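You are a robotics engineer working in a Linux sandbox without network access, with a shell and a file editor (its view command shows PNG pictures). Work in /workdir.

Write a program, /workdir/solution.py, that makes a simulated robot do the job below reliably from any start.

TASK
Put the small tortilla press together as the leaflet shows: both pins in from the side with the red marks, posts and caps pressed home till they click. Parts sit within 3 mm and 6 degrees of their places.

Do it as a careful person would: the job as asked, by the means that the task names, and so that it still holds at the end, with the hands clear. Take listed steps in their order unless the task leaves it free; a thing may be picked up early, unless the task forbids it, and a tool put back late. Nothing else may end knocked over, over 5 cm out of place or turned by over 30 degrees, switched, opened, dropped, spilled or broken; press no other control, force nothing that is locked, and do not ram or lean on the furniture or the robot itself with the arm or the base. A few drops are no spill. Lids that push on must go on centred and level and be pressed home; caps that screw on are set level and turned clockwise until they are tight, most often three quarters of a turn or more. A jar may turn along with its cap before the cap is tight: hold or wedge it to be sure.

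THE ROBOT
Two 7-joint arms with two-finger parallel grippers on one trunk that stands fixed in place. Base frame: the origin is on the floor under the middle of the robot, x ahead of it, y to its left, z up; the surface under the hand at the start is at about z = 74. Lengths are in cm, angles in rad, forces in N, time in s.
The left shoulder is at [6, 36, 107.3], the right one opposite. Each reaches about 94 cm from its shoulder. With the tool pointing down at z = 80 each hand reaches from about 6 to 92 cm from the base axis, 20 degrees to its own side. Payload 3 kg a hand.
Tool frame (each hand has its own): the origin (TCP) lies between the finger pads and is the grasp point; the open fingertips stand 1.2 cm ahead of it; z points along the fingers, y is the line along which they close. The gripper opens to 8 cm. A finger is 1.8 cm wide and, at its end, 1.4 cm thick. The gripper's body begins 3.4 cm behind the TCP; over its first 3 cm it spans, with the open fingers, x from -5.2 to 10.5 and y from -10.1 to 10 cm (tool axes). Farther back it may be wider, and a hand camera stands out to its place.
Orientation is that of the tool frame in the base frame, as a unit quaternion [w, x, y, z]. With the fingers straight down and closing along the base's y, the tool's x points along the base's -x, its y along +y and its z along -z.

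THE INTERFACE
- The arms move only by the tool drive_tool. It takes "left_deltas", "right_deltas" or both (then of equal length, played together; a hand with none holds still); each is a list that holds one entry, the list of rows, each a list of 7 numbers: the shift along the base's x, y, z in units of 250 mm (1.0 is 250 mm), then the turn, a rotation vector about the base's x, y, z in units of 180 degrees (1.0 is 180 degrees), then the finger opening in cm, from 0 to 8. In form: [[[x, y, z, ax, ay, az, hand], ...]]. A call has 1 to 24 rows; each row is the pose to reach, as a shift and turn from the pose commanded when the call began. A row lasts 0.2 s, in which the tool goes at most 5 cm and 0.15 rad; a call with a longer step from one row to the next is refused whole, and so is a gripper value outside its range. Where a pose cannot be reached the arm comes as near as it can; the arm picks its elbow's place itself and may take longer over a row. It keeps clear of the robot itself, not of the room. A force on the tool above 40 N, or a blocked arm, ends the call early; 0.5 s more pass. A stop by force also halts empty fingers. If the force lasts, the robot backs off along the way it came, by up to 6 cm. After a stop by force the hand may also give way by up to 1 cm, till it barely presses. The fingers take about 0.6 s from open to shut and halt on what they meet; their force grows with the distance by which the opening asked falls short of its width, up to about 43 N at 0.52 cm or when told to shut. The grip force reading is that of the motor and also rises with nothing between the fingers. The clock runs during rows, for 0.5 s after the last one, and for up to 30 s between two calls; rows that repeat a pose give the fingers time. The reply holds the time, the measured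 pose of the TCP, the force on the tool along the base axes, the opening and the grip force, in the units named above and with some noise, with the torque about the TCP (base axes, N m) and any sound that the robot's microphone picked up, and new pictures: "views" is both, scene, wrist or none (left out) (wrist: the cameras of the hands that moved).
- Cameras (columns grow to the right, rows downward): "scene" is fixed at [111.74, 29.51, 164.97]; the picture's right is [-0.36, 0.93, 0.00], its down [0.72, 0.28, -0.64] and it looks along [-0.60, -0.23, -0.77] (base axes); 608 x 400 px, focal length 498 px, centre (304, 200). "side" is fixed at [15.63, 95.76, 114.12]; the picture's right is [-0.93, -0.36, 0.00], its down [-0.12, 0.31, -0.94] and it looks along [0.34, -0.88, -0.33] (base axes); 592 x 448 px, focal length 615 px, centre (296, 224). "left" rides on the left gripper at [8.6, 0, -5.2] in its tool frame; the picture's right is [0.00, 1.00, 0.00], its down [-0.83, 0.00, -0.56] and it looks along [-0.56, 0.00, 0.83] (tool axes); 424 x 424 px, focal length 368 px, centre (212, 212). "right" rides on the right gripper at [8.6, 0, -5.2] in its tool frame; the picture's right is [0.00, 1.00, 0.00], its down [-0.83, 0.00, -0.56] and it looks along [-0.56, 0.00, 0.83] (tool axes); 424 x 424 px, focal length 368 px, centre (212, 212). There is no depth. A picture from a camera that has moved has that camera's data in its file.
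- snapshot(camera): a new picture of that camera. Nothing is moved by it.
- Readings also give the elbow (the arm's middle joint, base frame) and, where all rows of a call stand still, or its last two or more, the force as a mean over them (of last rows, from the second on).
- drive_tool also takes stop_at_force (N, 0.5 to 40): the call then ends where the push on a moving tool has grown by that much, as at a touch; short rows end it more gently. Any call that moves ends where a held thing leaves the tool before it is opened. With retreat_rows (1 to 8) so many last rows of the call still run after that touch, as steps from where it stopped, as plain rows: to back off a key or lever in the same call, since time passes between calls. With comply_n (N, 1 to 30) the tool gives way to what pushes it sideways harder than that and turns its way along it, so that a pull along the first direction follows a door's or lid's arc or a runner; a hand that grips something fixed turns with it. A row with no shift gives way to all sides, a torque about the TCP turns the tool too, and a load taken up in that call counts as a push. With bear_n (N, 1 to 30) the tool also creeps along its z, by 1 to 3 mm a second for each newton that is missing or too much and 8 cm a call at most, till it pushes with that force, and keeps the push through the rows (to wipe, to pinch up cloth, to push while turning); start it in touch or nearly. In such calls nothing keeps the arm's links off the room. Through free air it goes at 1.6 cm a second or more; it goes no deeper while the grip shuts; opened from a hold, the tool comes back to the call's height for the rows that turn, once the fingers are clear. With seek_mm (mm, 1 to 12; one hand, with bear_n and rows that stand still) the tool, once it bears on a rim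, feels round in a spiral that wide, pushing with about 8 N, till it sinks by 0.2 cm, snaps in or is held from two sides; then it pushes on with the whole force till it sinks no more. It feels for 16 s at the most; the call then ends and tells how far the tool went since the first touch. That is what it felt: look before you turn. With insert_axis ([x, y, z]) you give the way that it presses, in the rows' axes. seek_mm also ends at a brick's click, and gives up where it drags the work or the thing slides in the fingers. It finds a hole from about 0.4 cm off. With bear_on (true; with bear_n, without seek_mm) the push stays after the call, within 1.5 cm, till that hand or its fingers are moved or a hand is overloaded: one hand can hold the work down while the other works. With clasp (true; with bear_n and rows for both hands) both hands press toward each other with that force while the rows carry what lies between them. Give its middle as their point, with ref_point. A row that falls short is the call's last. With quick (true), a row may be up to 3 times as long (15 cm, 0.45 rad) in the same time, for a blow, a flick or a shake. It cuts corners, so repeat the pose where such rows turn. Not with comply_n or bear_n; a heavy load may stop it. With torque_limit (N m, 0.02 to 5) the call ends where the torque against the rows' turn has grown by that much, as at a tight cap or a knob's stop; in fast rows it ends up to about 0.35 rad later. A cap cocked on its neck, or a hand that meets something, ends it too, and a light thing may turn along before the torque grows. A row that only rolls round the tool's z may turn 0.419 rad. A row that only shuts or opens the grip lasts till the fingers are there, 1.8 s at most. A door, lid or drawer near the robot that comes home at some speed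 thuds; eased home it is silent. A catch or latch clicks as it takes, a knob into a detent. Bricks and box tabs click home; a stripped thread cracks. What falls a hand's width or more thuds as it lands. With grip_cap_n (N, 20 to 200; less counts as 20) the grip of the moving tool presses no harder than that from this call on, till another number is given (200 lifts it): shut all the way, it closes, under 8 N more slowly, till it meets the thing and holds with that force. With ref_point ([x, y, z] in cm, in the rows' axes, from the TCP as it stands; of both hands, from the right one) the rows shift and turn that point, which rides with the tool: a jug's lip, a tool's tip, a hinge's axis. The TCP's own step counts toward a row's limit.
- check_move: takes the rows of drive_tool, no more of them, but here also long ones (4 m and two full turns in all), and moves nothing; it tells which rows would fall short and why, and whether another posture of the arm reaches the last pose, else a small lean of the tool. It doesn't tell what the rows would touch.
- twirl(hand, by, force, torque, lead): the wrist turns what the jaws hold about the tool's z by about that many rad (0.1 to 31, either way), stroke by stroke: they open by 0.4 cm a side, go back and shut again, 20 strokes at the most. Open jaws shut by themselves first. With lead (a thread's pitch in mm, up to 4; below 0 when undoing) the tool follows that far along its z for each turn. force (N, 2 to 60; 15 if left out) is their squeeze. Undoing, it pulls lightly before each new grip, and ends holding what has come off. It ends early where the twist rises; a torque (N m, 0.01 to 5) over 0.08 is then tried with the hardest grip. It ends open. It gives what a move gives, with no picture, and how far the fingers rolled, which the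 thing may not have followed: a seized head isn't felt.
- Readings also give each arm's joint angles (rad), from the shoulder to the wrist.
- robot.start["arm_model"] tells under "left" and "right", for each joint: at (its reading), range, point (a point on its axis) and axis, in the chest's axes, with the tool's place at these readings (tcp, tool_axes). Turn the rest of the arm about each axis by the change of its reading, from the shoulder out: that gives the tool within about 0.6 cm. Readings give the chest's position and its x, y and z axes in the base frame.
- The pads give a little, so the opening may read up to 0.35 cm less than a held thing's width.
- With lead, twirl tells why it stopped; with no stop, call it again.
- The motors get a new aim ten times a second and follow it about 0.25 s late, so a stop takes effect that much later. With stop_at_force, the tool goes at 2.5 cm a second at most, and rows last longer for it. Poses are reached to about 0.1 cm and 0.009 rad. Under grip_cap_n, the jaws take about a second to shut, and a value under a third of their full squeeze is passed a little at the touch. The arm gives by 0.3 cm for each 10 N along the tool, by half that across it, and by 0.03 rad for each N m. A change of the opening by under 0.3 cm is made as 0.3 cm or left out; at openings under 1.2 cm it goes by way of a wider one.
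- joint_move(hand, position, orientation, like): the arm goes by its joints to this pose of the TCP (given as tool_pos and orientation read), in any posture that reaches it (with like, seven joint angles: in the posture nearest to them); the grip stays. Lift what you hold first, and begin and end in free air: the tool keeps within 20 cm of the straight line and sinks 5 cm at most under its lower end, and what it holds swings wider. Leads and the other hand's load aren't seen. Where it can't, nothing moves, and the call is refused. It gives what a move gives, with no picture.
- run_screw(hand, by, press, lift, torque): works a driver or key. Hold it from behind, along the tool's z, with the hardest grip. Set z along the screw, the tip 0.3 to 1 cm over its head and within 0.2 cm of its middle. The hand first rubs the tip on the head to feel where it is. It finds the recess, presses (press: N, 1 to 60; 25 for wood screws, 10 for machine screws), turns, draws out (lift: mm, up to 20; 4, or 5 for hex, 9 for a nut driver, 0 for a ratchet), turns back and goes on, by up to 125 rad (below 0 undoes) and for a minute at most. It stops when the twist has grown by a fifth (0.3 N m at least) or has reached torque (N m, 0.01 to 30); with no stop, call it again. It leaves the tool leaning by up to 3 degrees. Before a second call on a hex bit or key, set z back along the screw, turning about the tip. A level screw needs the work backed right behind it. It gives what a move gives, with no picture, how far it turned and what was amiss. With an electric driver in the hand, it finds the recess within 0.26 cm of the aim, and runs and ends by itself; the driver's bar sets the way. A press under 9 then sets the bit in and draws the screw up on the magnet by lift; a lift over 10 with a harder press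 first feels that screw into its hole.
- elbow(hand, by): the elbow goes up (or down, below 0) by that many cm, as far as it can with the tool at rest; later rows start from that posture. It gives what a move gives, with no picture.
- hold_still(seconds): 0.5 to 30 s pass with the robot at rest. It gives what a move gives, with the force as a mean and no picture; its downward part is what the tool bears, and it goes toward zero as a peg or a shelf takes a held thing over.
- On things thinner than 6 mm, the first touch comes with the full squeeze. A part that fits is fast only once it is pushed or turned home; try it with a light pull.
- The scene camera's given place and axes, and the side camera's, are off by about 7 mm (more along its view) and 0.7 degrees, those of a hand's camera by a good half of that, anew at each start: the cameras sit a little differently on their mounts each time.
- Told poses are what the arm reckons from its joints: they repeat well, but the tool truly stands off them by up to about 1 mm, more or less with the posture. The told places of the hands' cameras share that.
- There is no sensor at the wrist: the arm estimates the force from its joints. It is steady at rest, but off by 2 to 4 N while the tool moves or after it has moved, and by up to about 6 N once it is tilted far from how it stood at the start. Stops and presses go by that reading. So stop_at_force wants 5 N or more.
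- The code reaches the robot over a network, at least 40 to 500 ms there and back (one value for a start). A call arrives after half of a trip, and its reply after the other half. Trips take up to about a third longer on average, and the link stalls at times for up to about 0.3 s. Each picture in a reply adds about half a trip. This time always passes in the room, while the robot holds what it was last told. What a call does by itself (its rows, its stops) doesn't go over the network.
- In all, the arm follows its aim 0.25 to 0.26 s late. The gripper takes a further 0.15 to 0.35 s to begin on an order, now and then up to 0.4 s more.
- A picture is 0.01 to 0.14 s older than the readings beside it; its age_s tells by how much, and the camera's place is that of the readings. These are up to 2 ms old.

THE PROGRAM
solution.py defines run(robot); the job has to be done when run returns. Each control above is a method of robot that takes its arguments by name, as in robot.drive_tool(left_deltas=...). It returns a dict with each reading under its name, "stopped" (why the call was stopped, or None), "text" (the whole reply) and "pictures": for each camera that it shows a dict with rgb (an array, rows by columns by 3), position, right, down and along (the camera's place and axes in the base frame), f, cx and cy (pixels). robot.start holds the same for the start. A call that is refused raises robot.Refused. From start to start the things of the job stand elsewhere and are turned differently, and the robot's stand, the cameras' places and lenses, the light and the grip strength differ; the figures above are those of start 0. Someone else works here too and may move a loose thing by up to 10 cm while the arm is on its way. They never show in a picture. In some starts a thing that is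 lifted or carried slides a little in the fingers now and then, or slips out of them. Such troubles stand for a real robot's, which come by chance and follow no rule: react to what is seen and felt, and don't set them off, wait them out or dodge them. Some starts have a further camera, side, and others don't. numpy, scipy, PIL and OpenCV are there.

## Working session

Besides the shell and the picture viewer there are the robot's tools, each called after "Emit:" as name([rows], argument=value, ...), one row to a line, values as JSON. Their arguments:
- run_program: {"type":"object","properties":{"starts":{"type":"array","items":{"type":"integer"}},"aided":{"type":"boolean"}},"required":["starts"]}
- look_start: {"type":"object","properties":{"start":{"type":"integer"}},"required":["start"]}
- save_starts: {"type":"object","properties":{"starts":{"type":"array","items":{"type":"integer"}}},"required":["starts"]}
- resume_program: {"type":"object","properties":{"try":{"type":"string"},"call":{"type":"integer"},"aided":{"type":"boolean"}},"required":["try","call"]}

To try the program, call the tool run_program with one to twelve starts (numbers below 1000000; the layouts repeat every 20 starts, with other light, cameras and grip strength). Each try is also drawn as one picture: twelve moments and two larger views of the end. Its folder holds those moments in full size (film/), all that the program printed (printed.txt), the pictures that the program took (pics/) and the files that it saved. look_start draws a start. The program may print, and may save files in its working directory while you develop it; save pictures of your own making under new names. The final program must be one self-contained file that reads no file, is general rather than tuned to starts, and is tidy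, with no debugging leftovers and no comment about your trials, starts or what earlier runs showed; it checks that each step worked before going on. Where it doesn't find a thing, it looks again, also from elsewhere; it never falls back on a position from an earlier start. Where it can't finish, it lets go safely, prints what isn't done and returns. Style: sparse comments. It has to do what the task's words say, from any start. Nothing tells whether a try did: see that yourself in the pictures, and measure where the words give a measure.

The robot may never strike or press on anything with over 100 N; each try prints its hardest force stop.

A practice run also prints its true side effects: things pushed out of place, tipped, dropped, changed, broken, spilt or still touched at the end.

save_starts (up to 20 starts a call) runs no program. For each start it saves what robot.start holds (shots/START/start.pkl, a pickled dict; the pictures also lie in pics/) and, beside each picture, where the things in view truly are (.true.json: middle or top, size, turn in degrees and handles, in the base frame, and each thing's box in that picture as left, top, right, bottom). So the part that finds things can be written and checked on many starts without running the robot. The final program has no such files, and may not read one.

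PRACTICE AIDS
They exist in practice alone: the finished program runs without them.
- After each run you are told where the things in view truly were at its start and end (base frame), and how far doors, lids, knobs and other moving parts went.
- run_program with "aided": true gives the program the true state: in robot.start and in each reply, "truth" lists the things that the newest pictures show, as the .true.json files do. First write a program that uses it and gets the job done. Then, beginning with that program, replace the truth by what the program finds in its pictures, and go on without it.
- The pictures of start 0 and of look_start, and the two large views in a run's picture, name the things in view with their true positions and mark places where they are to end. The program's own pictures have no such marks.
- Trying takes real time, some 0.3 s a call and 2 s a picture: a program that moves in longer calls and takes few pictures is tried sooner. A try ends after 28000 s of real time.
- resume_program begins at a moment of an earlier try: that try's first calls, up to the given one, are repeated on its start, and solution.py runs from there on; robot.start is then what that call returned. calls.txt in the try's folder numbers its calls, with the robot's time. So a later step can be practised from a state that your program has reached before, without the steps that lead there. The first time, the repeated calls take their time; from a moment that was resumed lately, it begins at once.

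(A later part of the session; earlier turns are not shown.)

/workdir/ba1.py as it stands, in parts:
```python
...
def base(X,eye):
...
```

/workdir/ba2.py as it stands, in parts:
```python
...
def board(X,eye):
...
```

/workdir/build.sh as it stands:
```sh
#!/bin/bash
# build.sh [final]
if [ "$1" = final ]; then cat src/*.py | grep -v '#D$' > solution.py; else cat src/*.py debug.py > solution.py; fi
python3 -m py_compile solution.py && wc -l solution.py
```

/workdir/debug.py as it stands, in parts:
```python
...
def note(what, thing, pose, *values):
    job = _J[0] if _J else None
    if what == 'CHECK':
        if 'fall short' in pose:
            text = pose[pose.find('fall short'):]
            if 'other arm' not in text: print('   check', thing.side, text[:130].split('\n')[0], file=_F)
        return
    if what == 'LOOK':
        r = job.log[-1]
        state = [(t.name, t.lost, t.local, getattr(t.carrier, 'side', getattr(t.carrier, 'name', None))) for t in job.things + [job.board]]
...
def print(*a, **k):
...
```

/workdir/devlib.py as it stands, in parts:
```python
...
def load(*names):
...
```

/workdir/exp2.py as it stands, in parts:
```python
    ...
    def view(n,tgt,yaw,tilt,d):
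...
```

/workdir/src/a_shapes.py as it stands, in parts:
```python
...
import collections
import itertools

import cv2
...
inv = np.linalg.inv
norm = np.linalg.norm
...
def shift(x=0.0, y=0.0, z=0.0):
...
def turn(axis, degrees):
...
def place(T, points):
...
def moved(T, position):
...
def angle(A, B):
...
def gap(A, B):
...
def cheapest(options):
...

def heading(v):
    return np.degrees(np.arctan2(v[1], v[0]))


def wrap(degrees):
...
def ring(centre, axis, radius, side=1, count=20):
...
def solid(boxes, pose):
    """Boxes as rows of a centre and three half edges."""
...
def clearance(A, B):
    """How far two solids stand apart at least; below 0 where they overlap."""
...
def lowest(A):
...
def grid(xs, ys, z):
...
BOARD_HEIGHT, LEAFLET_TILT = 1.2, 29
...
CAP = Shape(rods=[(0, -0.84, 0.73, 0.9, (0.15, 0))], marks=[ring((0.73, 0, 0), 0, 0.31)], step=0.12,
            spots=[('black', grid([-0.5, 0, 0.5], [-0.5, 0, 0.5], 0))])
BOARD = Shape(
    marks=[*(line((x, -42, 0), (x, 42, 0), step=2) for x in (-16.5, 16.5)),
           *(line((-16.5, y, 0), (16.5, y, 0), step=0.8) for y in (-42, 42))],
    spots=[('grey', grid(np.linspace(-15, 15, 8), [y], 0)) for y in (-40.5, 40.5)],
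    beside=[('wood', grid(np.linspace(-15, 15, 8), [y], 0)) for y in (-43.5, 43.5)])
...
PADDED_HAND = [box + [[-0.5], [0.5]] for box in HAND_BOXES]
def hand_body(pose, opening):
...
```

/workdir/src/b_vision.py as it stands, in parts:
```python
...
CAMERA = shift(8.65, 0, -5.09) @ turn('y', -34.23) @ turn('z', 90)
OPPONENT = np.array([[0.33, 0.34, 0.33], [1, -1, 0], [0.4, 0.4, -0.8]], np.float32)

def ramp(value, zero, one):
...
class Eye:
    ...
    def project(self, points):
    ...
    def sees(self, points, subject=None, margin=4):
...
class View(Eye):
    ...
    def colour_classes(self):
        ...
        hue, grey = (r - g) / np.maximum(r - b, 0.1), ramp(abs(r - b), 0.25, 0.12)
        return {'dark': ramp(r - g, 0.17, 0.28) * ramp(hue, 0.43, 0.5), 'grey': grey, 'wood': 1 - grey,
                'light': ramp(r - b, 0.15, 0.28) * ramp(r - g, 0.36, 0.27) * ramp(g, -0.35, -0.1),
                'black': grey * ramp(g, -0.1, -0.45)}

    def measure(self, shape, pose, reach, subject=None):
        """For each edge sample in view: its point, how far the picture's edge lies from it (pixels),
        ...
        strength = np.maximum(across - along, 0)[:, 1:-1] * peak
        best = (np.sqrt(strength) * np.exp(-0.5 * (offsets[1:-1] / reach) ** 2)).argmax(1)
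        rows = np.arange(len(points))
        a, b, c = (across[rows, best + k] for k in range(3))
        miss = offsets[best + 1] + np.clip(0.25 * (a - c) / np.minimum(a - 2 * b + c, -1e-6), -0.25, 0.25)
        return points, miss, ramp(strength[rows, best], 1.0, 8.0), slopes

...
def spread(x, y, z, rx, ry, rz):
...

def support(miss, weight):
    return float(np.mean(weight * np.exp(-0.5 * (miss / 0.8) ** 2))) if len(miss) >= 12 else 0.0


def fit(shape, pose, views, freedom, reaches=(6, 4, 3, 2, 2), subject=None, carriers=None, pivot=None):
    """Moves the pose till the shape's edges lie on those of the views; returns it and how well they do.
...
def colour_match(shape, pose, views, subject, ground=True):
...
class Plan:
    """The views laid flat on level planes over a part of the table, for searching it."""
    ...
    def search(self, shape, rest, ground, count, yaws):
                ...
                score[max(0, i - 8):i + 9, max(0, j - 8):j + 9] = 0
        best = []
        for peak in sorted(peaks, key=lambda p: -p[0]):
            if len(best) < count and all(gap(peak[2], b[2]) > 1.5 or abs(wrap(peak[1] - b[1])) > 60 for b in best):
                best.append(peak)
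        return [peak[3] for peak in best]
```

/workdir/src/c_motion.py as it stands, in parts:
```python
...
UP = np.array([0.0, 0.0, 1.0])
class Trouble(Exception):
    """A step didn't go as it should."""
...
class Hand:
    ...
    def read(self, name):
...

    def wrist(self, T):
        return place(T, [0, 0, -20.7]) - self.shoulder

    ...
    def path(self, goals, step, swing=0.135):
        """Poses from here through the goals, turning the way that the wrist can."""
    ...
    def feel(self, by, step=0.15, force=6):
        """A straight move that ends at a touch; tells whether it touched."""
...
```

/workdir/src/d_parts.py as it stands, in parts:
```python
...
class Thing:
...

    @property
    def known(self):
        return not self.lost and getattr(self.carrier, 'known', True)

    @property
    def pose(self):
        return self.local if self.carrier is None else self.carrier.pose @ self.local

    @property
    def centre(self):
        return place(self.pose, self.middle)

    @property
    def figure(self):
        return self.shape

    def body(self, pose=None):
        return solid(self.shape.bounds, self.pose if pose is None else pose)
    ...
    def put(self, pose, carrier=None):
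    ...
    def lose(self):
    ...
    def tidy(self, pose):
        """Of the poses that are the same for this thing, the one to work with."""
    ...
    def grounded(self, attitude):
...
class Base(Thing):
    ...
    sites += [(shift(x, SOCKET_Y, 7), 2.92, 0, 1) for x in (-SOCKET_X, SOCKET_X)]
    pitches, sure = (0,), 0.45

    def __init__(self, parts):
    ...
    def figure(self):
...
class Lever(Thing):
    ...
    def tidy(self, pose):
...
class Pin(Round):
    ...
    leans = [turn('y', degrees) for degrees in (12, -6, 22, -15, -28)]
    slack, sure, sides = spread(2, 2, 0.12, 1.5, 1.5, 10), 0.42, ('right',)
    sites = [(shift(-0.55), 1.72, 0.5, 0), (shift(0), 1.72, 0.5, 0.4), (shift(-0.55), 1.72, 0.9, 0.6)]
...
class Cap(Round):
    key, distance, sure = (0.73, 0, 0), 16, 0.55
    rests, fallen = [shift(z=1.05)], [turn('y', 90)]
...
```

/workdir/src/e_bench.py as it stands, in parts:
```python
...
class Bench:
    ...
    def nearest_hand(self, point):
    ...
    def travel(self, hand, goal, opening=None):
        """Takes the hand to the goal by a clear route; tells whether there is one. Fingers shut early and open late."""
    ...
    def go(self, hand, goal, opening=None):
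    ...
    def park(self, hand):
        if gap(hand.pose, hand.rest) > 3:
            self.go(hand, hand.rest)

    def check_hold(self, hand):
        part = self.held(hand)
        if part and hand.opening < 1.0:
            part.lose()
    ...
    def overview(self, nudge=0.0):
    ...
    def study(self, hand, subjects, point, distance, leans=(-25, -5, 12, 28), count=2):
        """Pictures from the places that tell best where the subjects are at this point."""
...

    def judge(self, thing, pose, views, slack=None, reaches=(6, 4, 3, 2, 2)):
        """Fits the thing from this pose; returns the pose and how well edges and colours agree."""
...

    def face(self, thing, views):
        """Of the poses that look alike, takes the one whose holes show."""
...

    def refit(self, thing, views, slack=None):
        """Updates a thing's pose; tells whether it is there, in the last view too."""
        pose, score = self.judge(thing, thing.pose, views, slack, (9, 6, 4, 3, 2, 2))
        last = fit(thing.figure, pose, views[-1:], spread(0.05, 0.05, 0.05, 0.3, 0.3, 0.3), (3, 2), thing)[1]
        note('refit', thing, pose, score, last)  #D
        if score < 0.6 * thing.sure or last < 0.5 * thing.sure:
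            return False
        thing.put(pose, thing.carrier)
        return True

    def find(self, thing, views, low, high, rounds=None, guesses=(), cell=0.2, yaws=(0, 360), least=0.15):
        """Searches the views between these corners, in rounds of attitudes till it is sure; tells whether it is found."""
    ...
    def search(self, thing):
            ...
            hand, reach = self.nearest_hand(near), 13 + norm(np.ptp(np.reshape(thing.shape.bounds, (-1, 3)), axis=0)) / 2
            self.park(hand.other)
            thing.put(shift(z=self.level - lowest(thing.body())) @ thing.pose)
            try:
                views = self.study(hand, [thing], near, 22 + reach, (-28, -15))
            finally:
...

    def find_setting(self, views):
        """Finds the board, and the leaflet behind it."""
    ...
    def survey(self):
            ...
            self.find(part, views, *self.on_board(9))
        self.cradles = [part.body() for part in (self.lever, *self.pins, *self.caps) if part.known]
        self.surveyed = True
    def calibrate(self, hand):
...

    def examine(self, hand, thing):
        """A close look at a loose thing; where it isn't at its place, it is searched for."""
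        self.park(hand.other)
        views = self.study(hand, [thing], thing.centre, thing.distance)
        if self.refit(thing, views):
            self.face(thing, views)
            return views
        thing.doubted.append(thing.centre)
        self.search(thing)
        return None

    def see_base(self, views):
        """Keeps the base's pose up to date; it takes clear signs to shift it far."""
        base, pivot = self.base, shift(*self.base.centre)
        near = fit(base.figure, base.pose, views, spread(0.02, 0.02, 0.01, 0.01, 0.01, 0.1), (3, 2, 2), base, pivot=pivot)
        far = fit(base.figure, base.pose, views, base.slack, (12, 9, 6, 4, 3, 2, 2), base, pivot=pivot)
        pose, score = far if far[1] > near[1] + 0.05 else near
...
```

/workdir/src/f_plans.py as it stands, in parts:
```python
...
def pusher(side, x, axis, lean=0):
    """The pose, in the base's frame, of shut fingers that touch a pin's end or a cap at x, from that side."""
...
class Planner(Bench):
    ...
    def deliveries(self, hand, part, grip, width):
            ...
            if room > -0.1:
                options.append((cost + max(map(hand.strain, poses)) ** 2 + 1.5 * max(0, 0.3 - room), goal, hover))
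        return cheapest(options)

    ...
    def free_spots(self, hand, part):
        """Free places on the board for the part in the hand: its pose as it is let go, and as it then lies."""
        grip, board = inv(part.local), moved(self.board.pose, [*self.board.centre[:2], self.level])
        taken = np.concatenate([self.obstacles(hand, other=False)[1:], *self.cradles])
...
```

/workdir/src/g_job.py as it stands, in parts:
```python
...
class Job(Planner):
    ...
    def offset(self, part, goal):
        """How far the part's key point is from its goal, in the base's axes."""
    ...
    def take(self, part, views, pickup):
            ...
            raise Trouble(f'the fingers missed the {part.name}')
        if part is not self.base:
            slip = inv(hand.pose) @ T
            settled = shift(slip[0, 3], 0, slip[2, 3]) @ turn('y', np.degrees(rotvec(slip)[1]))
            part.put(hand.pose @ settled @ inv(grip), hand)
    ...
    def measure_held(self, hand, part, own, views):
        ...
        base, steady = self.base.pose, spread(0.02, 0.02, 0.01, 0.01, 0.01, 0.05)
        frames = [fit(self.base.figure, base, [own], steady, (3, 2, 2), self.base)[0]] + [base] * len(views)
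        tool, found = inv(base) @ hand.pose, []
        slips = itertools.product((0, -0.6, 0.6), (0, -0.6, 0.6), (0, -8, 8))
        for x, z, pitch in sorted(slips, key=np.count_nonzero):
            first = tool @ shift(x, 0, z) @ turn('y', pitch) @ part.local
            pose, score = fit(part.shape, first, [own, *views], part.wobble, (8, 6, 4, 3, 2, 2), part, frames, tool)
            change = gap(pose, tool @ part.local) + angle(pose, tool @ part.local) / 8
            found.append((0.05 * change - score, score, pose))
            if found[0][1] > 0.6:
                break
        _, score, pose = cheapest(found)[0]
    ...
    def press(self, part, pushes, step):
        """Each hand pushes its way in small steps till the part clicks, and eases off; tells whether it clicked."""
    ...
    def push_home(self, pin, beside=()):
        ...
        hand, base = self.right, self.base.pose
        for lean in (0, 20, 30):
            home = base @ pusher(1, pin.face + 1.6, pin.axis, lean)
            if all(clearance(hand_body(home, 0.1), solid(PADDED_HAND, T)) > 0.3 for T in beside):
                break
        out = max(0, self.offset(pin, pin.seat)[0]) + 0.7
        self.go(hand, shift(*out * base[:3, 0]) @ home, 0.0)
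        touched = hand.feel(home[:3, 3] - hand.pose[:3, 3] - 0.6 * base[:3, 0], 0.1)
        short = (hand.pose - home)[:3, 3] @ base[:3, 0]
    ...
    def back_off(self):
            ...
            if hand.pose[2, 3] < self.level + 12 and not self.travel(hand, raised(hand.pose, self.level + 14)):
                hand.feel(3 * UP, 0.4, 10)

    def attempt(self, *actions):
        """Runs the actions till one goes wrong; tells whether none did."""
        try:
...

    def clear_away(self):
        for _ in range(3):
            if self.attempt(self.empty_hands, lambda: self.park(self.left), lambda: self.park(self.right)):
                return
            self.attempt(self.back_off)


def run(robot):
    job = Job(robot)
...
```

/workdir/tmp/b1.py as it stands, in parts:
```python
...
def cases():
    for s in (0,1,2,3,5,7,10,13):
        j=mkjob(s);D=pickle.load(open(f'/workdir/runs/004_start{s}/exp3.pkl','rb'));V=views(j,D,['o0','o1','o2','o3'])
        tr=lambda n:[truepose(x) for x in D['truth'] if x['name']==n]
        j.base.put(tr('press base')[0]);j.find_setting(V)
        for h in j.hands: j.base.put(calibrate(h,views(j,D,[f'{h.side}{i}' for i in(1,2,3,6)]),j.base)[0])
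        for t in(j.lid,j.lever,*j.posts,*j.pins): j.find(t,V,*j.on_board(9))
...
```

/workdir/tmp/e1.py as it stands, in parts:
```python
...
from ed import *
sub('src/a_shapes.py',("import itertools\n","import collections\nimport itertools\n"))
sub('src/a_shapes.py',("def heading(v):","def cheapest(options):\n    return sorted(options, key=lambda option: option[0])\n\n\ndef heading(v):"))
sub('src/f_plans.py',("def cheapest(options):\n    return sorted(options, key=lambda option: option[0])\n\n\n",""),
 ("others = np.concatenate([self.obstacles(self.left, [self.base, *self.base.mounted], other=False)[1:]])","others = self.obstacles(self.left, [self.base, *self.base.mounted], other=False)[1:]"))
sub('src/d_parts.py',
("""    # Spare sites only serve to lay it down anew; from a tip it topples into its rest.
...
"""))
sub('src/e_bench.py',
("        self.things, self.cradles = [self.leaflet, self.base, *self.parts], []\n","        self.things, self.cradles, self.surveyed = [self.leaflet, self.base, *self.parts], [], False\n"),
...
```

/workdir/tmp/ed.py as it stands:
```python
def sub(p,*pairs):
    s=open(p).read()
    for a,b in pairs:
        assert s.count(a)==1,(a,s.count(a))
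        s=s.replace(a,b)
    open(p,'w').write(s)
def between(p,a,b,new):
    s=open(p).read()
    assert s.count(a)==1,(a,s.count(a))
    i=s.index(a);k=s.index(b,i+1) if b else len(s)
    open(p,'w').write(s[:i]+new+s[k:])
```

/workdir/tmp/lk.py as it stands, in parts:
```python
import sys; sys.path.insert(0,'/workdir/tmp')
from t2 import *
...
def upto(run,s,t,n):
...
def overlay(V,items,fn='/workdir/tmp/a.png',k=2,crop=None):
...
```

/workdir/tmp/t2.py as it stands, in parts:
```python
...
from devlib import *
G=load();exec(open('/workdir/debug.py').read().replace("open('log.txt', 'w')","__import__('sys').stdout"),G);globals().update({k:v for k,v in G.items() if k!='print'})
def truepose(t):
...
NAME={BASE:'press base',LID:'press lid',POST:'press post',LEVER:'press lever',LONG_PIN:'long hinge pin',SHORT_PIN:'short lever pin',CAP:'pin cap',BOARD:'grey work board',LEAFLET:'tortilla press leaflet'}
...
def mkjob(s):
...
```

```bash
cd /workdir && cat > tmp/e2.py <<'EOF'
import sys; sys.path.insert(0,'/workdir/tmp')
from ed import *
sub('src/a_shapes.py',
("""            spots=[('black', grid([-0.5, 0, 0.5], [-0.5, 0, 0.5], 0))])
""","""            spots=[('black', grid([-0.5, 0, 0.5], [-0.5, 0, 0.5], 0))],
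            beside=[('bare', ring((0, 0, -0.5), 2, 2.4, count=12)[:, :3])])
"""))
sub('src/b_vision.py',
("""        return {'dark': ramp(r - g, 0.17, 0.28) * ramp(hue, 0.43, 0.5), 'grey': grey, 'wood': 1 - grey,
                'light': ramp(r - b, 0.15, 0.28) * ramp(r - g, 0.36, 0.27) * ramp(g, -0.35, -0.1),
                'black': grey * ramp(g, -0.1, -0.45)}
""","""        black = grey * ramp(g, -0.1, -0.45)
        return {'grey': grey, 'wood': 1 - grey, 'black': black, 'bare': grey - black,
                'dark': ramp(r - g, 0.17, 0.28) * ramp(hue, 0.43, 0.5),
                'light': ramp(r - b, 0.15, 0.28) * ramp(r - g, 0.36, 0.27) * ramp(g, -0.35, -0.1)}
"""))
sub('src/c_motion.py',
("""    def wrist(self, T):
""","""    @property
    def wound(self):
        \"\"\"Whether the shoulder's first and third joints have turned far against each other.\"\"\"
        joints = self.read('joint angles')
        return abs(joints[0] - joints[2]) > 1.6

    def unwind(self):
        self.log.append(self.robot.joint_move(
            hand=self.side, position=self.read('tool_pos').tolist(), orientation=self.read('orientation').tolist(),
            like=self.robot.start[self.side + '_joint angles']))
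        note('unwind', None, None, self.side, self.read('joint angles'))  #D

    def wrist(self, T):
"""))
sub('src/e_bench.py',
("""            self.go(hand, hand.rest)
""","""            self.go(hand, hand.rest)
        if hand.wound:
            with contextlib.suppress(self.robot.Refused):
                hand.unwind()
"""))
sub('src/a_shapes.py',("import itertools\n","import contextlib\nimport itertools\n"))
between('src/e_bench.py',"    def find(self, thing, views","    def find_setting",'''    def plausible(self, thing, pose, views):
        """Near 1 for a pose that is in view, rests on something, cuts into nothing and wasn't ruled out before."""
        spots = place(pose, np.vstack([points for _, points in thing.figure.spots]))
        seen = np.any([view.sees(spots, thing) for view in views], 0).mean()
        doubts = sum(norm(place(pose, thing.middle) - spot) < 1.5 for spot in thing.doubted)
        if thing in self.parts:
            ground = [solid([((-200, -200, -20), (200, 200, -BOARD_HEIGHT)), ((-16.5, -42, -20), (16.5, 42, 0))], self.floor)]
            others = [t.body() for t in self.things if t.known and t is not thing]
            doubts += 2 * (clearance(solid(thing.shape.cores, pose), np.concatenate(others)) < -0.4)
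            doubts += 2 * (abs(clearance(thing.body(pose), np.concatenate(ground + others))) > 0.8)
        return min(1, seen / 0.6) * 0.6 ** doubts

    def find(self, thing, views, low, high, rounds=None, guesses=(), cell=0.2, yaws=(0, 360), least=0.15):
        """Searches the views between these corners, in rounds of ever rarer attitudes; tells whether it is found."""
        plan = Plan(views, low, high, thing, cell)
        found = [(score, pose) for pose, score in (self.judge(thing, guess, views) for guess in guesses)]
        for k, rests in enumerate(rounds or [thing.rests]):
            for rest in rests:
                for guess in plan.search(thing.figure, rest, self.level, 10, yaws):
                    pose, score = self.judge(thing, guess, views)
                    found.append((score * self.plausible(thing, pose, views) * 0.85 ** k, pose))
            score, pose = max(found, key=lambda f: f[0])
            if score > thing.sure:
                break
        note('find', thing, pose, *sorted((f[0] for f in found), reverse=True)[:4], len(found))  #D
        if score > least:
            thing.put(pose)
        return score > least

    @property
    def floor(self):
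        """The frame of the board's top."""
        return moved(self.board.pose, [*self.board.centre[:2], self.level])

    def on_board(self, margin):
        corners = place(self.board.pose, BOARD.fixed[:, :3])
        return corners.min(0) - margin, corners.max(0) + margin

    def search(self, thing):
        """Looks for a thing round its last place, then all over the table."""
        if thing.local is not None:
            goals = thing.goals(self.base.mounted) if self.base.known else ()
            guesses = [thing.pose, *(self.base.pose @ goal for _, goal, _ in itertools.islice(goals, 4))]
            near, reach = np.r_[thing.centre[:2], self.level], 13 + thing.radius
            hand = self.nearest_hand(near)
            self.park(hand.other)
            thing.put(shift(z=self.level - lowest(thing.body())) @ thing.pose)
            try:
                views = self.study(hand, [thing], near, 22 + reach, (-28, -15))
            finally:
                thing.lose()
            if self.find(thing, views, near - reach, near + reach, thing.rounds, guesses, least=0.75 * thing.sure):
                return
        for nudge in (0, 6):
            if self.find(thing, self.overview(nudge), *self.on_board(14), thing.rounds, least=0.5 * thing.sure):
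                return
        raise Trouble(f'the {thing.name} is nowhere to be seen')

''')
between('src/e_bench.py',"    def examine(self","    def see_base",'''    def examine(self, hand, thing):
        """A close look at a loose thing; where it isn't at its place, it is searched for."""
        self.park(hand.other)
        views, near, reach = self.study(hand, [thing], thing.centre, thing.distance), thing.centre, 4 + thing.radius
        if self.find(thing, views, near - reach, near + reach, thing.rounds, [thing.pose], least=0.65 * thing.sure):
            self.face(thing, views)
            return views if norm(thing.centre - near) < 2.5 else None
        thing.doubted.append(near)
        self.search(thing)
        return None

''')
sub('src/e_bench.py',
("""        self.cradles = [part""","""        if all(cap.known for cap in self.caps):
            self.caps[1].local, self.caps[0].local = sorted((cap.local for cap in self.caps), key=lambda T: T[0, 3])
        self.cradles = [part"""))
sub('src/d_parts.py',
("""    def body(self, pose=None):""","""    @property
    def radius(self):
        return norm(np.ptp(np.reshape(self.shape.bounds, (-1, 3)), axis=0)) / 2

    @property
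    def rounds(self):
        \"\"\"Its attitudes for a search: on the board, leaning, and on the table or the press.\"\"\"
        lying = [self.grounded(T) for T in self.rests[:1] + self.fallen]
        return [self.rests + lying[1:], [self.grounded(T) for T in self.leans],
                [shift(z=z) @ T for z in (-BOARD_HEIGHT, 2.8, 4.75) for T in lying]]

    def body(self, pose=None):"""),
("    pitches, sure = (0,), 0.45\n","    pitches, sure, rounds = (0,), 0.45, None\n"))
sub('src/f_plans.py',
("grip, board = inv(part.local), moved(self.board.pose, [*self.board.centre[:2], self.level])","grip, board = inv(part.local), self.floor"),
("""                options.append((cost + max(map(hand.strain, poses)) ** 2 + 1.5 * max(0, 0.3 - room), goal, hover))
""","""                cost += max(map(hand.strain, poses)) ** 2 + 1.5 * max(0, 0.3 - room)
                options.append((cost + gap(self.base.pose @ goal, part.pose) / 50, goal, hover))
"""))
sub('src/g_job.py',
("""        if part is not self.base:
            slip""","""        if part is not self.base:
            self.cradles.append(part.body())
            slip"""),
("""        for x, z, pitch in sorted(slips, key=np.count_nonzero):
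            first = tool @ shift(x, 0, z) @ turn('y', pitch) @ part.local
            pose, score = fit(part.shape, first, [own, *views], part.wobble, (8, 6, 4, 3, 2, 2), part, frames, tool)
""","""        for (x, z, pitch), reaches in itertools.product(sorted(slips, key=np.count_nonzero), ((3, 2, 2), (8, 6, 4, 3, 2, 2))):
            first = tool @ shift(x, 0, z) @ turn('y', pitch) @ part.local
            pose, score = fit(part.shape, first, [own, *views], part.wobble, reaches, part, frames, tool)
"""),
("            if found[0][1] > 0.6:\n","            if len(found) == 2 and cheapest(found)[0][1] > 0.62:\n"),
("""        self.park(hand.other)
        _, first, hover""","""        self.park(hand.other)
        if hand.wound:
            self.park(hand)
        _, first, hover"""),
("""        for lean in (0, 20, 30):
            home = base @ pusher(1, pin.face + 1.6, pin.axis, lean)
            if all(clearance(hand_body(home, 0.1), solid(PADDED_HAND, T)) > 0.3 for T in beside):
                break
        out = max(0, self.offset(pin, pin.seat)[0]) + 0.7
        self.go(hand, shift(*out * base[:3, 0]) @ home, 0.0)
""","""        out = shift(*(max(0, self.offset(pin, pin.seat)[0]) + 0.7) * base[:3, 0])
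        for lean in (0, 12, 22, 30, 38):
            home = base @ pusher(1, pin.face + 1.6, pin.axis, lean)
            clear = all(clearance(hand_body(home, 0.1), solid(PADDED_HAND, T)) > 0.3 for T in beside)
            if clear and self.travel(hand, out @ home, 0.0):
                break
        else:
            raise Trouble(f'the right hand has no clear way to the head of the {pin.name}')
"""),
("""                hand.feel(3 * UP, 0.4, 10)
""","""                hand.feel(3 * UP, 0.4, 10)
        for hand in self.hands:
            self.park(hand)
"""))
between('src/g_job.py',"    def clear_away","def run(",'''    def clear_away(self):
        for _ in range(3):
            if self.attempt(self.back_off, self.empty_hands, self.back_off):
                return


''')
sub('debug.py',("            if 'other arm' not in text: print(","            print("))
EOF
python3 tmp/e2.py && ./build.sh && cd tmp && cat > b3.py <<'EOF'
from lk import *
import time
for run,s,t in ((19,1,372),(19,12,445),(19,1,674),(19,1,753),(19,1,95),(19,1,224),(19,1,295),(19,12,226)):
    j,V,Ls=upto(run,s,t+.6,2);th={95:j.posts[0],224:j.lid,295:j.pins[0],226:j.base}.get(t,j.caps[0]);near=th.centre;reach=4+th.radius;t0=time.time()
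    print(j.find(th,V,near-reach,near+reach,th.rounds,[th.pose],least=.65*th.sure),'%.1fs'%(time.time()-t0));j.face(th,V)
EOF
python3 b3.py; python3 t2.py 0 1 2 3 5 7 10 13
```

```text
1760 solution.py
372s find long pin's cap @[42.37 33.55 76.37] -90 0.59 0.49 0.28 0.27 21  ERR [-0.03 -0.05 -0.03] tilt 90
True 0.8s
372s face long pin's cap  0 -0.20 
445s find long pin's cap @[38.58 32.02 76.4 ] -91 0.67 0.53 0.36 0.35 21  ERR [-0.02  0.02 -0.  ] tilt 90
True 0.8s
445s face long pin's cap  0 -0.20 
674s find long pin's cap @[46.49 35.36 76.06] -47 0.64 0.64 0.64 0.64 21  ERR [ 0.09 -0.04  0.06] tilt 180
True 0.8s
674s face long pin's cap  0 0.60 
753s find long pin's cap @[42.41 33.64 76.42] -91 0.55 0.50 0.50 0.50 21  ERR [0.01 0.04 0.02] tilt 90
True 0.8s
753s face long pin's cap  0 -0.18 
95s find first post @[37.14  0.38 80.27] 91 0.81 0.29 0.29 0.21 31  ERR [-0.06 -0.02  0.1 ] tilt 0
True 1.5s
95s face first post  0.60 -0.20 
224s find lid @[51.11 51.84 77.23] -3 0.73 0.73 0.43 0.41 11  ERR [0.01 0.07 0.05] tilt 0
True 1.3s
295s find long pin @[ 50.43 -12.03  76.2 ] 91 0.58 0.46 0.33 0.30 21  ERR [ 0.02 -0.03 -0.01] tilt 90
True 1.5s
226s find base @[42.65 13.01 77.96] -90 0.71 0.71 0.20 0.19 11  ERR [0.05 0.01 0.06] tilt 0
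True 2.0s
0 board (0.5, 0) 0.36; leafl (0.2, 1) 0.65; base (0.4, 1) 0.56; board (0.2, 0) 0.82; leafl (0.1, 0) 0.82; lid (0.1, 0) 0.73; lever (0.8, 4) 0.89; first (0.2, 0) 0.86; secon (0.1, 0) 0.81; long  (0.1, 1) 0.53; short (0.3, 3) 0.56; long  (0.0, 3) 0.61; short (0.1, 4) 0.61
1 board (0.4, 1) 0.37; leafl (0.4, 0) 0.80; base (0.7, 1) 0.57; board (0.2, 0) 0.86; leafl (0.1, 0) 0.86; lid (0.1, 0) 0.80; lever (0.6, 3) 0.82; first (0.1, 180) 0.90; secon (0.1, 180) 0.86; long  (0.3, 1) 0.54; short (0.3, 3) 0.49; long  (0.3, 88) 0.69; short (8.9, 53) 0.59
2 board (0.5, 1) 0.15; leafl (1.0, 0) 0.71; base (0.3, 0) 0.54; board (0.2, 0) 0.87; leafl (0.2, 0) 0.87; lid (0.2, 0) 0.79; lever (0.1, 1) 0.85; first (0.1, 0) 0.84; secon (0.1, 180) 0.80; long  (0.1, 1) 0.48; short (0.2, 3) 0.49; long  (0.1, 180) 0.68; short (0.1, 179) 0.67
3 board (0.4, 0) 0.85; leafl (0.1, 0) 0.91; base (0.6, 0) 0.74; board (0.1, 0) 0.83; leafl (0.1, 0) 0.83; lid (0.0, 1) 0.85; lever (0.1, 1) 0.81; first (0.1, 1) 0.86; secon (0.1, 2) 0.86; long  (0.3, 0) 0.55; short (0.3, 3) 0.49; long  (0.2, 1) 0.66; short (0.1, 2) 0.64
5 board (0.5, 1) 0.40; leafl (0.4, 0) 0.63; base (0.5, 0) 0.57; board (0.3, 0) 0.78; leafl (0.1, 0) 0.78; lid (0.2, 0) 0.76; lever (0.8, 2) 0.89; first (0.2, 179) 0.88; secon (0.3, 1) 0.81; long  (0.1, 1) 0.53; short (0.3, 2) 0.54; long  (0.4, 3) 0.61; short (0.3, 4) 0.59
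7 board (0.5, 1) 0.20; leafl (0.2, 1) 0.49; base (0.6, 1) 0.60; board (0.2, 0) 0.79; leafl (0.1, 0) 0.79; lid (0.1, 1) 0.87; lever (16.5, 180) 0.58; first (0.1, 1) 0.90; secon (0.1, 179) 0.77; long  (0.2, 1) 0.54; short (0.2, 2) 0.51; long  (0.3, 92) 0.73; short (0.2, 90) 0.70
10 board (0.4, 0) 0.28; leafl (0.8, 2) 0.50; base (0.7, 0) 0.47; board (0.1, 0) 0.87; leafl (0.1, 0) 0.87; lid (0.1, 0) 0.80; lever (0.5, 3) 0.80; first (0.2, 178) 0.82; secon (0.2, 179) 0.79; long  (0.3, 0) 0.56; short (0.4, 4) 0.51; long  (0.1, 179) 0.57; short (0.3, 174) 0.54
13 board (0.5, 0) 0.34; leafl (0.2, 0) 0.63; base (0.5, 0) 0.63; board (0.1, 0) 0.82; leafl (0.0, 0) 0.82; lid (0.0, 0) 0.80; lever (0.1, 1) 0.87; first (0.1, 0) 0.86; secon (0.1, 0) 0.86; long  (0.2, 1) 0.57; short (0.3, 3) 0.55; long  (0.1, 1) 0.69; short (0.0, 178) 0.68
```

```bash
cd /workdir/tmp && cat > b4.py <<'EOF'
from lk import *
ims=[]
for s in (1,7):
    j=mkjob(s);D=pickle.load(open(f'/workdir/runs/004_start{s}/exp3.pkl','rb'));V=views(j,D,['o0','o1','o2','o3'])
    n=G['note'];G['note']=lambda *a:None
    j.find_setting(V);j.find(j.base,V,*j.on_board(8),least=.1)
    for h in j.hands: j.base.put(calibrate(h,views(j,D,[f'{h.side}{i}' for i in(1,2,3,6)]),j.base)[0])
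    j.find_setting(V)
    for t in(j.lid,j.lever,*j.posts,*j.pins,*j.caps): j.find(t,V,*j.on_board(9))
    th=j.caps[1] if s==1 else j.lever
    print(th.centre,[ (x['centre'],x['yaw'],x.get('tilt')) for x in D['truth'] if x['name']==NAME[th.shape]])
    T=[truepose(x) for x in D['truth'] if x['name']==NAME[th.shape]]
    pose=th.pose;th.lose()
    for x in T+[pose]:
        p,sc=j.judge(th,x,V);print(gap(p,x),sc,j.plausible(th,p,V),fit(th.shape,p,V,th.slack,(),th)[1])
    overlay(V[:2] if s==1 else V[2:],[(th,pose)],f'/workdir/tmp/o{s}.png',k=2)
    ims.append(cv2.imread(f'/workdir/tmp/o{s}.png'))
cv2.imwrite('a.png',cv2.resize(np.vstack(ims),None,fx=.75,fy=.75,interpolation=cv2.INTER_AREA))
EOF
python3 b4.py
```

```text
[36.75 26.78 76.25] [([49.4, 33.7, 76.4], 1.0, 90), ([42.4, 33.6, 76.4], 1.0, 90)]
0.12102649728098981 0.5896553823354047 1.0 0.5896562270911125
0.10579148275694564 0.6276520388158959 0.0 0.6276448525594412
0.004062811764236077 0.5884406740979018 1.0 0.5884828834033796
[ 44.55 -17.77  76.59] [([37.6, -19.1, 76.3], 100.0, 0)]
0.3672896235272502 0.5661150237316265 1.0 0.7359234578182985
0.01028206118406027 0.5753524794726511 1.0 0.6260645804060399
```

View /workdir/tmp/a.png

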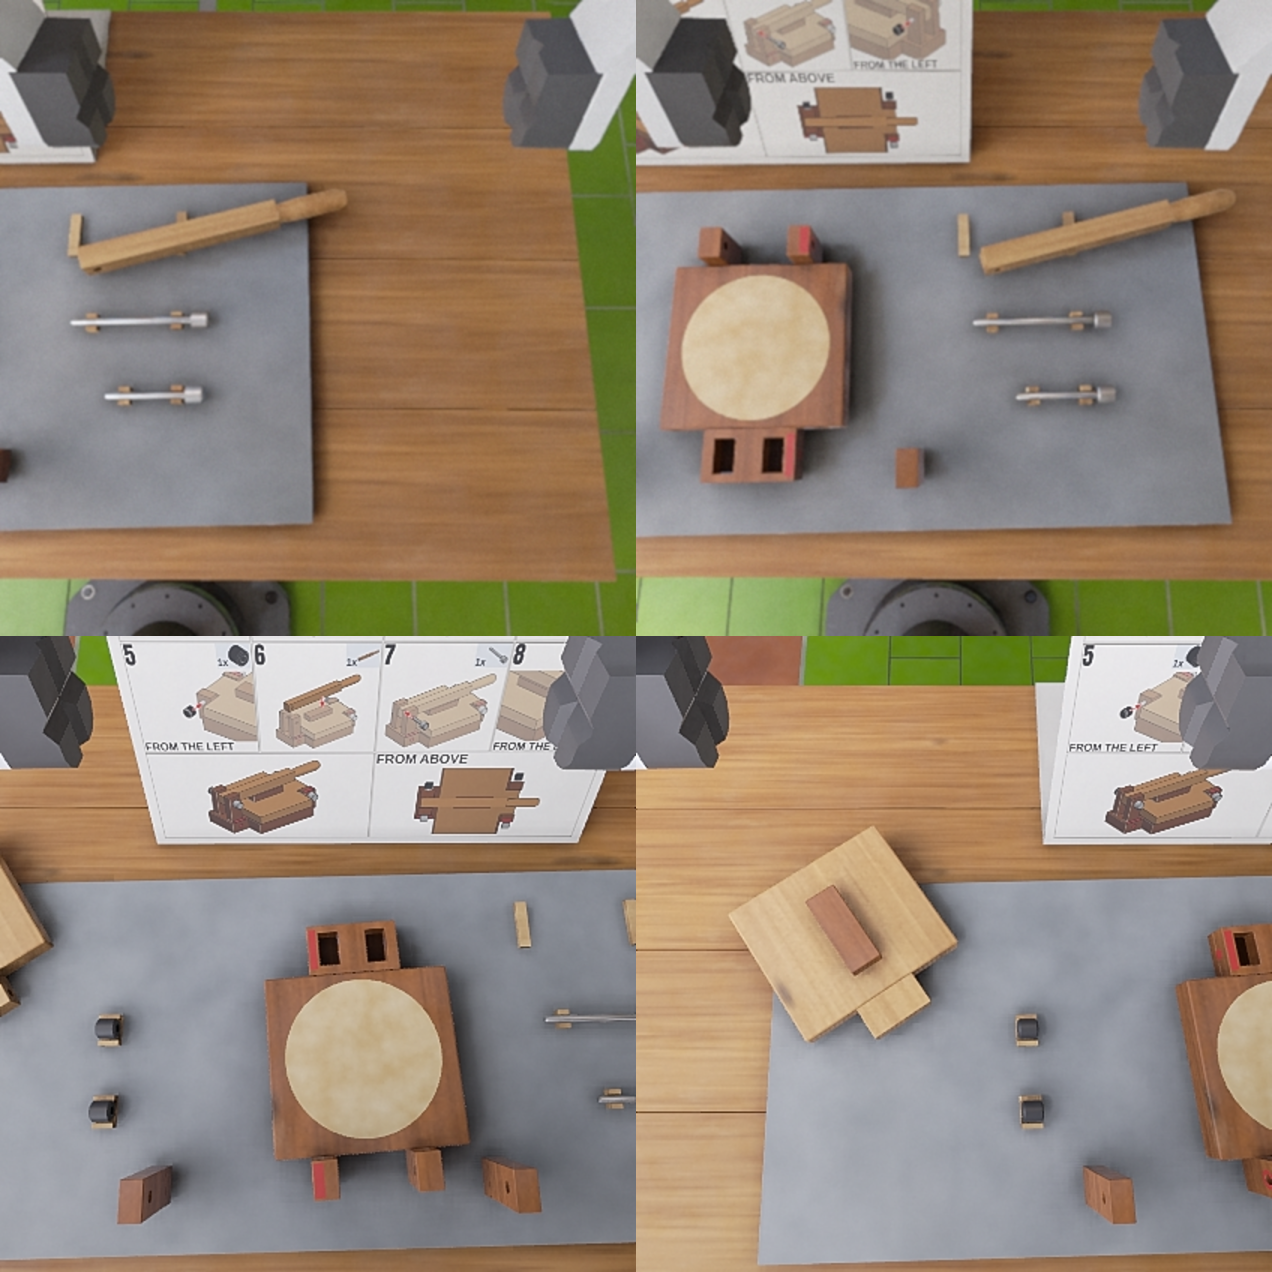

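```bash
cd /workdir && cat > tmp/e3.py <<'EOF'
import sys; sys.path.insert(0,'/workdir/tmp')
from ed import *
sub('src/b_vision.py',
("""def fit(shape, pose""","""def evenness(shape, pose, views, subject):
    \"\"\"How well the weakest quarter of the outline is seen, against the whole of it.\"\"\"
    weakest, whole = 0.0, 1e-6
    for view in views:
        points, miss, weight, _ = view.measure(shape, pose, 2, subject)
        if len(points) >= 24:
            uv = view.project(points)
            x, y = np.linalg.svd(uv - uv.mean(0), full_matrices=False)[0].T
            sectors = np.array_split(np.argsort(np.arctan2(y, x)), 8)
            shares = sorted(np.mean(agreement(miss[k], weight[k])) for k in sectors)
            weakest, whole = weakest + len(points) * np.mean(shares[:2]), whole + len(points) * np.mean(shares)
    return weakest / whole


def fit(shape, pose"""),
("""def support(miss, weight):
    return float(np.mean(weight * np.exp(-0.5 * (miss / 0.8) ** 2))) if len(miss) >= 12 else 0.0
""","""def agreement(miss, weight):
    return weight * np.exp(-0.5 * (miss / 0.8) ** 2)


def support(miss, weight):
    return float(np.mean(agreement(miss, weight))) if len(miss) >= 12 else 0.0
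"""))
EOF
python3 tmp/e3.py; cd tmp; cat > b4.py <<'EOF'
from lk import *
G['note']=lambda *a:None
R=[]
def cands(j,th,V,box,truth,tag):
    th.lose() if th.known else None
    plan=Plan(V,*box,th,.2);T=[truepose(x) for x in truth if x['name']==NAME[th.shape]];out=[]
    for rest in th.rests:
        for g in plan.search(th.figure,rest,j.level,10,(0,360)):
            p,sc=j.judge(th,g,V);pl=j.plausible(th,p,V)
            d=min(norm(place(p,th.middle)-place(x,th.middle))+(0 if th.shape in(CAP,POST) else abs(wrap(heading(p[:3,0])-heading(x[:3,0])))/30) for x in T)
            out.append((sc*pl,evenness(th.figure,p,V,th),d))
    t=max([o for o in out if o[2]<1],default=(0,0,0));f=max([o for o in out if o[2]>1.5],default=(0,0,0))
    return '%s %.2f,%.2f/%.2f,%.2f'%(th.name[:3]+('c' if th.shape is CAP else ''),*t[:2],*f[:2])
for s in (0,1,2,3,5,7,10,13):
    j=mkjob(s);D=pickle.load(open(f'/workdir/runs/004_start{s}/exp3.pkl','rb'));V=views(j,D,['o0','o1','o2','o3'])
    j.find_setting(V);j.find(j.base,V,*j.on_board(8),least=.1)
    for h in j.hands: j.base.put(calibrate(h,views(j,D,[f'{h.side}{i}' for i in(1,2,3,6)]),j.base)[0])
    j.find_setting(V);o=[]
    for t in(j.lid,j.lever,*j.posts,*j.pins,*j.caps):
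        if t not in(j.lid,j.posts[0],j.caps[0]): o.append(cands(j,t,V,j.on_board(9),D['truth'],s))
        j.find(t,V,*j.on_board(9))
    print(s,*o,flush=True)
o=[]
for run,s,t in ((19,1,372),(19,12,445),(19,1,466),(19,1,95),(19,1,224),(19,1,295),(19,12,373)):
    j,V,Ls=upto(run,s,t+.6,2);th={95:j.posts[0],224:j.lid,295:j.pins[0],373:j.pins[0]}.get(t,j.caps[0]);near=th.centre;reach=4+th.radius
    o.append(cands(j,th,V,(near-reach,near+reach),Ls[-1]['reply']['truth'],s))
print(*o)
EOF
python3 b4.py
```

```text
0 lev 0.89,0.81/0.67,0.43 sec 0.81,0.76/0.17,0.43 lon 0.53,0.61/0.44,0.42 sho 0.56,0.59/0.45,0.37 shoc 0.61,0.48/0.21,0.00
1 lev 0.82,0.79/0.62,0.64 sec 0.86,0.89/0.05,0.30 lon 0.54,0.52/0.44,0.47 sho 0.49,0.49/0.36,0.26 shoc 0.58,0.56/0.59,0.23
2 lev 0.85,0.88/0.65,0.69 sec 0.80,0.79/0.54,0.43 lon 0.48,0.58/0.40,0.47 sho 0.49,0.45/0.36,0.20 shoc 0.67,0.68/0.02,0.15
3 lev 0.81,0.81/0.80,0.59 sec 0.86,0.83/0.37,0.39 lon 0.55,0.36/0.43,0.45 sho 0.49,0.37/0.35,0.05 shoc 0.64,0.57/0.08,0.16
5 lev 0.88,0.92/0.82,0.71 sec 0.81,0.80/0.04,0.25 lon 0.53,0.47/0.45,0.44 sho 0.54,0.42/0.43,0.28 shoc 0.59,0.46/0.37,0.22
7 lev 0.57,0.61/0.58,0.27 sec 0.77,0.67/0.04,0.20 lon 0.54,0.54/0.47,0.41 sho 0.51,0.41/0.40,0.50 shoc 0.70,0.28/0.16,0.09
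10 lev 0.80,0.83/0.71,0.57 sec 0.79,0.78/0.59,0.52 lon 0.56,0.43/0.44,0.37 sho 0.51,0.42/0.40,0.31 shoc 0.54,0.44/0.34,0.11
13 lev 0.87,0.83/0.72,0.66 sec 0.86,0.81/0.05,0.25 lon 0.57,0.53/0.46,0.35 sho 0.55,0.45/0.48,0.33 shoc 0.68,0.62/0.46,0.02
lonc 0.59,0.50/0.26,0.01 lonc 0.67,0.59/0.14,0.02 lonc 0.72,0.56/0.08,0.10 fir 0.29,0.23/0.19,0.01 lid 0.73,0.83/0.43,0.39 lon 0.29,0.16/0.25,0.23 lon 0.26,0.16/0.41,0.23
```

```bash
cd /workdir && cat > tmp/e4.py <<'EOF'
import sys; sys.path.insert(0,'/workdir/tmp')
from ed import *
sub('src/b_vision.py',
("""def fit(shape, pose, views, freedom, reaches=(6, 4, 3, 2, 2), ""","""def fit(shape, pose, views, freedom, reaches, """),
("""OPPONENT = ""","""# How many pixels far a fit looks for edges, step by step.
FINE, NARROW, WIDE = (3, 2, 2), (6, 4, 3, 2, 2), (12, 9, 6, 4, 3, 2, 2)
OPPONENT = """))
between('src/e_bench.py',"    def judge(self","    def face(",'''    def judge(self, thing, pose, views, reaches, slack=None):
        """Fits the thing from this pose; returns how well edges and colours agree, and the pose."""
        slack, figure = thing.slack if slack is None else slack, thing.figure
        pose, edges = fit(figure, pose, views, slack, reaches, thing, pivot=shift(*place(pose, thing.middle)))
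        pose = thing.tidy(pose)
        return edges * colour_match(figure, pose, views, thing, abs(pose[2, 3] - self.level - 1) < 1), pose

''')
between('src/e_bench.py',"    def refit(self","    def plausible(",'''    def refit(self, thing, views, slack=None):
        """Updates a thing's pose; tells whether it is there, in the last view too."""
        score, pose = best(self.judge(thing, thing.pose, views, reaches, slack) for reaches in (FINE, WIDE))
        last = fit(thing.figure, pose, views[-1:], spread(0.05, 0.05, 0.05, 0.3, 0.3, 0.3), FINE, thing)[1]
        note('refit', thing, pose, score, last)  #D
        if score < 0.6 * thing.sure or last < 0.5 * thing.sure:
            return False
        thing.put(pose, thing.carrier)
        return True

''')
between('src/e_bench.py',"        plan = Plan(views","        note('find'",'''        plan, found = Plan(views, low, high, thing, cell), []

        def weigh(guess, prior=None):
            score, pose = best(self.judge(thing, guess, views, reaches) for reaches in (NARROW, WIDE))
            score *= 0.6 + 0.6 * evenness(thing.figure, pose, views, thing)
            return score * (prior * self.plausible(thing, pose, views) if prior else 1), pose

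        found += map(weigh, guesses)
        for k, rests in enumerate(rounds or [thing.rests]):
            found += [weigh(guess, 0.85 ** k) for rest in rests for guess in plan.search(thing.figure, rest, self.level, 10, yaws)]
            score, pose = best(found)
            if score > thing.sure:
                break
''')
sub('src/e_bench.py',("0.01, 0.1), (3, 2, 2), base,","0.01, 0.1), FINE, base,"),("base.slack, (12, 9, 6, 4, 3, 2, 2), base","base.slack, WIDE, base"))
sub('src/a_shapes.py',("def heading(v):","def best(options):\n    return max(options, key=lambda option: option[0])\n\n\ndef heading(v):"))
sub('src/g_job.py',("steady, (3, 2, 2), self.base)","steady, FINE, self.base)"),("((3, 2, 2), (8, 6, 4, 3, 2, 2))","(FINE, WIDE[1:])"))
sub('src/b_vision.py',("""        best = []
        for peak in sorted(peaks, key=lambda p: -p[0]):
            if len(best) < count and all(gap(peak[2], b[2]) > 1.5 or abs(wrap(peak[1] - b[1])) > 60 for b in best):
                best.append(peak)
        return [peak[3] for peak in best]""","""        kept = []
        for peak in sorted(peaks, key=lambda p: -p[0]):
            if len(kept) < count and all(gap(peak[2], k[2]) > 1.5 or abs(wrap(peak[1] - k[1])) > 60 for k in kept):
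                kept.append(peak)
        return [peak[3] for peak in kept]"""),
("""        best = (np.sqrt(strength)""","""        edge = (np.sqrt(strength)"""),("rows, best + k]","rows, edge + k]"),("offsets[best + 1]","offsets[edge + 1]"),("strength[rows, best]","strength[rows, edge]"))
EOF
python3 tmp/e4.py; ./build.sh; cd tmp; sed -i 's/th.rounds,\[th.pose\]/th.rounds,[]/' b3.py; python3 b3.py | grep -v face; time python3 t2.py 1 7 10 3
```

```text
1787 solution.py
372s find long pin's cap @[42.37 33.55 76.37] -90 0.53 0.40 0.22 0.22 80  ERR [-0.03 -0.05 -0.03] tilt 90
True 5.2s
445s find long pin's cap @[38.58 32.02 76.4 ] -91 0.64 0.47 0.24 0.19 20  ERR [-0.02  0.02 -0.  ] tilt 90
True 1.3s
674s find long pin's cap @[42.43 33.55 76.37] -89 0.64 0.63 0.63 0.63 20  ERR [ 0.03 -0.05 -0.03] tilt 90
True 1.3s
753s find long pin's cap @[46.18 34.14 76.08] 99 0.50 0.50 0.50 0.50 80  ERR [-0.02  0.04  0.08] tilt 180
True 5.7s
95s find first post @[37.14  0.38 80.27] -89 0.31 0.31 0.22 0.21 200  ERR [-0.06 -0.02  0.1 ] tilt 0
False 19.4s
224s find lid @[51.11 51.84 77.23] -3 0.81 0.36 0.32 0.32 10  ERR [0.01 0.07 0.05] tilt 0
True 2.3s
295s find long pin @[ 50.27 -12.05  76.02] 93 0.41 0.40 0.30 0.30 130  ERR [-0.17 -0.05 -0.2 ] tilt 90
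True 17.4s
226s find base @[42.65 13.01 77.96] -90 0.80 0.23 0.19 0.11 10  ERR [0.05 0.01 0.06] tilt 0
True 4.2s
1 board (0.4, 1) 0.32; leafl (0.4, 0) 0.77; base (0.7, 1) 0.58; board (0.2, 0) 0.88; leafl (0.1, 0) 0.88; lid (0.1, 0) 0.89; lever (0.6, 3) 0.88; first (0.1, 0) 1.04; secon (0.1, 0) 0.99; long  (0.3, 1) 0.50; short (0.3, 3) 0.44; long  (0.1, 179) 0.67; short (0.1, 178) 0.60
7 board (0.6, 1) 0.17; leafl (0.2, 1) 0.40; base (0.6, 1) 0.65; board (0.2, 0) 0.77; leafl (0.1, 0) 0.77; lid (0.1, 1) 0.97; lever (0.3, 5) 0.57; first (0.1, 179) 1.02; secon (0.1, 179) 0.77; long  (0.2, 1) 0.50; short (0.2, 2) 0.43; long  (0.3, 92) 0.71; short (0.1, 1) 0.64
10 board (1.0, 1) 0.21; leafl (0.9, 0) 0.46; base (0.7, 0) 0.51; board (0.1, 0) 0.93; leafl (0.1, 0) 0.93; lid (0.1, 0) 0.88; lever (0.5, 3) 0.88; first (0.2, 178) 0.89; secon (0.2, 179) 0.85; long  (0.3, 0) 0.48; short (0.4, 4) 0.43; long  (0.1, 179) 0.59; short (0.3, 174) 0.47
3 board (0.4, 0) 0.93; leafl (0.1, 0) 1.01; base (0.6, 0) 0.82; board (0.1, 0) 0.78; leafl (0.1, 0) 0.78; lid (0.0, 1) 0.95; lever (0.1, 1) 0.89; first (0.1, 179) 0.96; secon (0.1, 178) 0.94; long  (0.3, 0) 0.45; short (0.3, 3) 0.40; long  (0.0, 176) 0.67; short (0.2, 1) 0.60
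real	2m10.902s
user	2m14.389s
sys	0m1.269s
```

```bash
cd /workdir && cat > tmp/e5.py <<'EOF'
import sys; sys.path.insert(0,'/workdir/tmp')
from ed import *
between('src/e_bench.py',"        def weigh(guess","        note('find'",'''        def weigh(guess, prior, check=True):
            score, pose = best(self.judge(thing, guess, views, reaches) for reaches in (NARROW, WIDE))
            score *= prior * (0.6 + 0.6 * evenness(thing.figure, pose, views, thing))
            return score * (self.plausible(thing, pose, views) if check else 1), pose, prior, check

        found += [weigh(guess, 1, False) for guess in guesses]
        for k, rests in enumerate(rounds or [thing.rests]):
            guesses = [guess for rest in rests for guess in plan.search(thing.figure, rest, self.level, 8, yaws)]
            found += [weigh(guess, 0.85 ** k) for guess in guesses]
            _, pose, *terms = best(found)
            found += [weigh(shift(*step) @ pose, *terms) for step in 0.2 * np.vstack([np.eye(3), -np.eye(3)])]
            score, pose = best(found)[:2]
            if score > thing.sure:
                break
''')
sub('src/e_bench.py',("*sorted((f[0] for f in found), reverse=True)[:4], len(found)","score, max([f[0] for f in found if gap(f[1], pose) > 1 or angle(f[1], pose) > 20] + [0]), len(found)"))
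sub('src/d_parts.py',("10), 0.42, ('right',)","10), 0.4, ('right',)"),("(0.73, 0, 0), 16, 0.55","(0.73, 0, 0), 16, 0.5"))
EOF
python3 tmp/e5.py; ./build.sh; cd tmp; python3 b3.py | grep -v face
```

```text
1790 solution.py
372s find long pin's cap @[42.37 33.55 76.37] -91 0.54 0.40 22  ERR [-0.03 -0.05 -0.03] tilt 90
True 1.9s
445s find long pin's cap @[38.58 32.02 76.4 ] -91 0.64 0.47 22  ERR [-0.02  0.02  0.  ] tilt 90
True 2.0s
674s find long pin's cap @[42.43 33.55 76.37] -89 0.64 0.63 22  ERR [ 0.03 -0.05 -0.03] tilt 90
True 2.0s
753s find long pin's cap @[46.18 34.14 76.08] 99 0.50 0.49 22  ERR [-0.02  0.04  0.08] tilt 180
True 2.1s
95s find first post @[37.14  0.38 80.27] -89 0.31 0.31 178  ERR [-0.06 -0.02  0.1 ] tilt 0
False 17.9s
224s find lid @[51.11 51.84 77.23] -3 0.81 0.36 14  ERR [0.01 0.07 0.05] tilt 0
True 3.1s
295s find long pin @[ 50.43 -12.03  76.2 ] 91 0.57 0.30 22  ERR [ 0.02 -0.03 -0.01] tilt 90
True 3.3s
226s find base @[42.65 13.01 77.96] -90 0.80 0.19 14  ERR [0.05 0.01 0.06] tilt 0
True 4.9s
```

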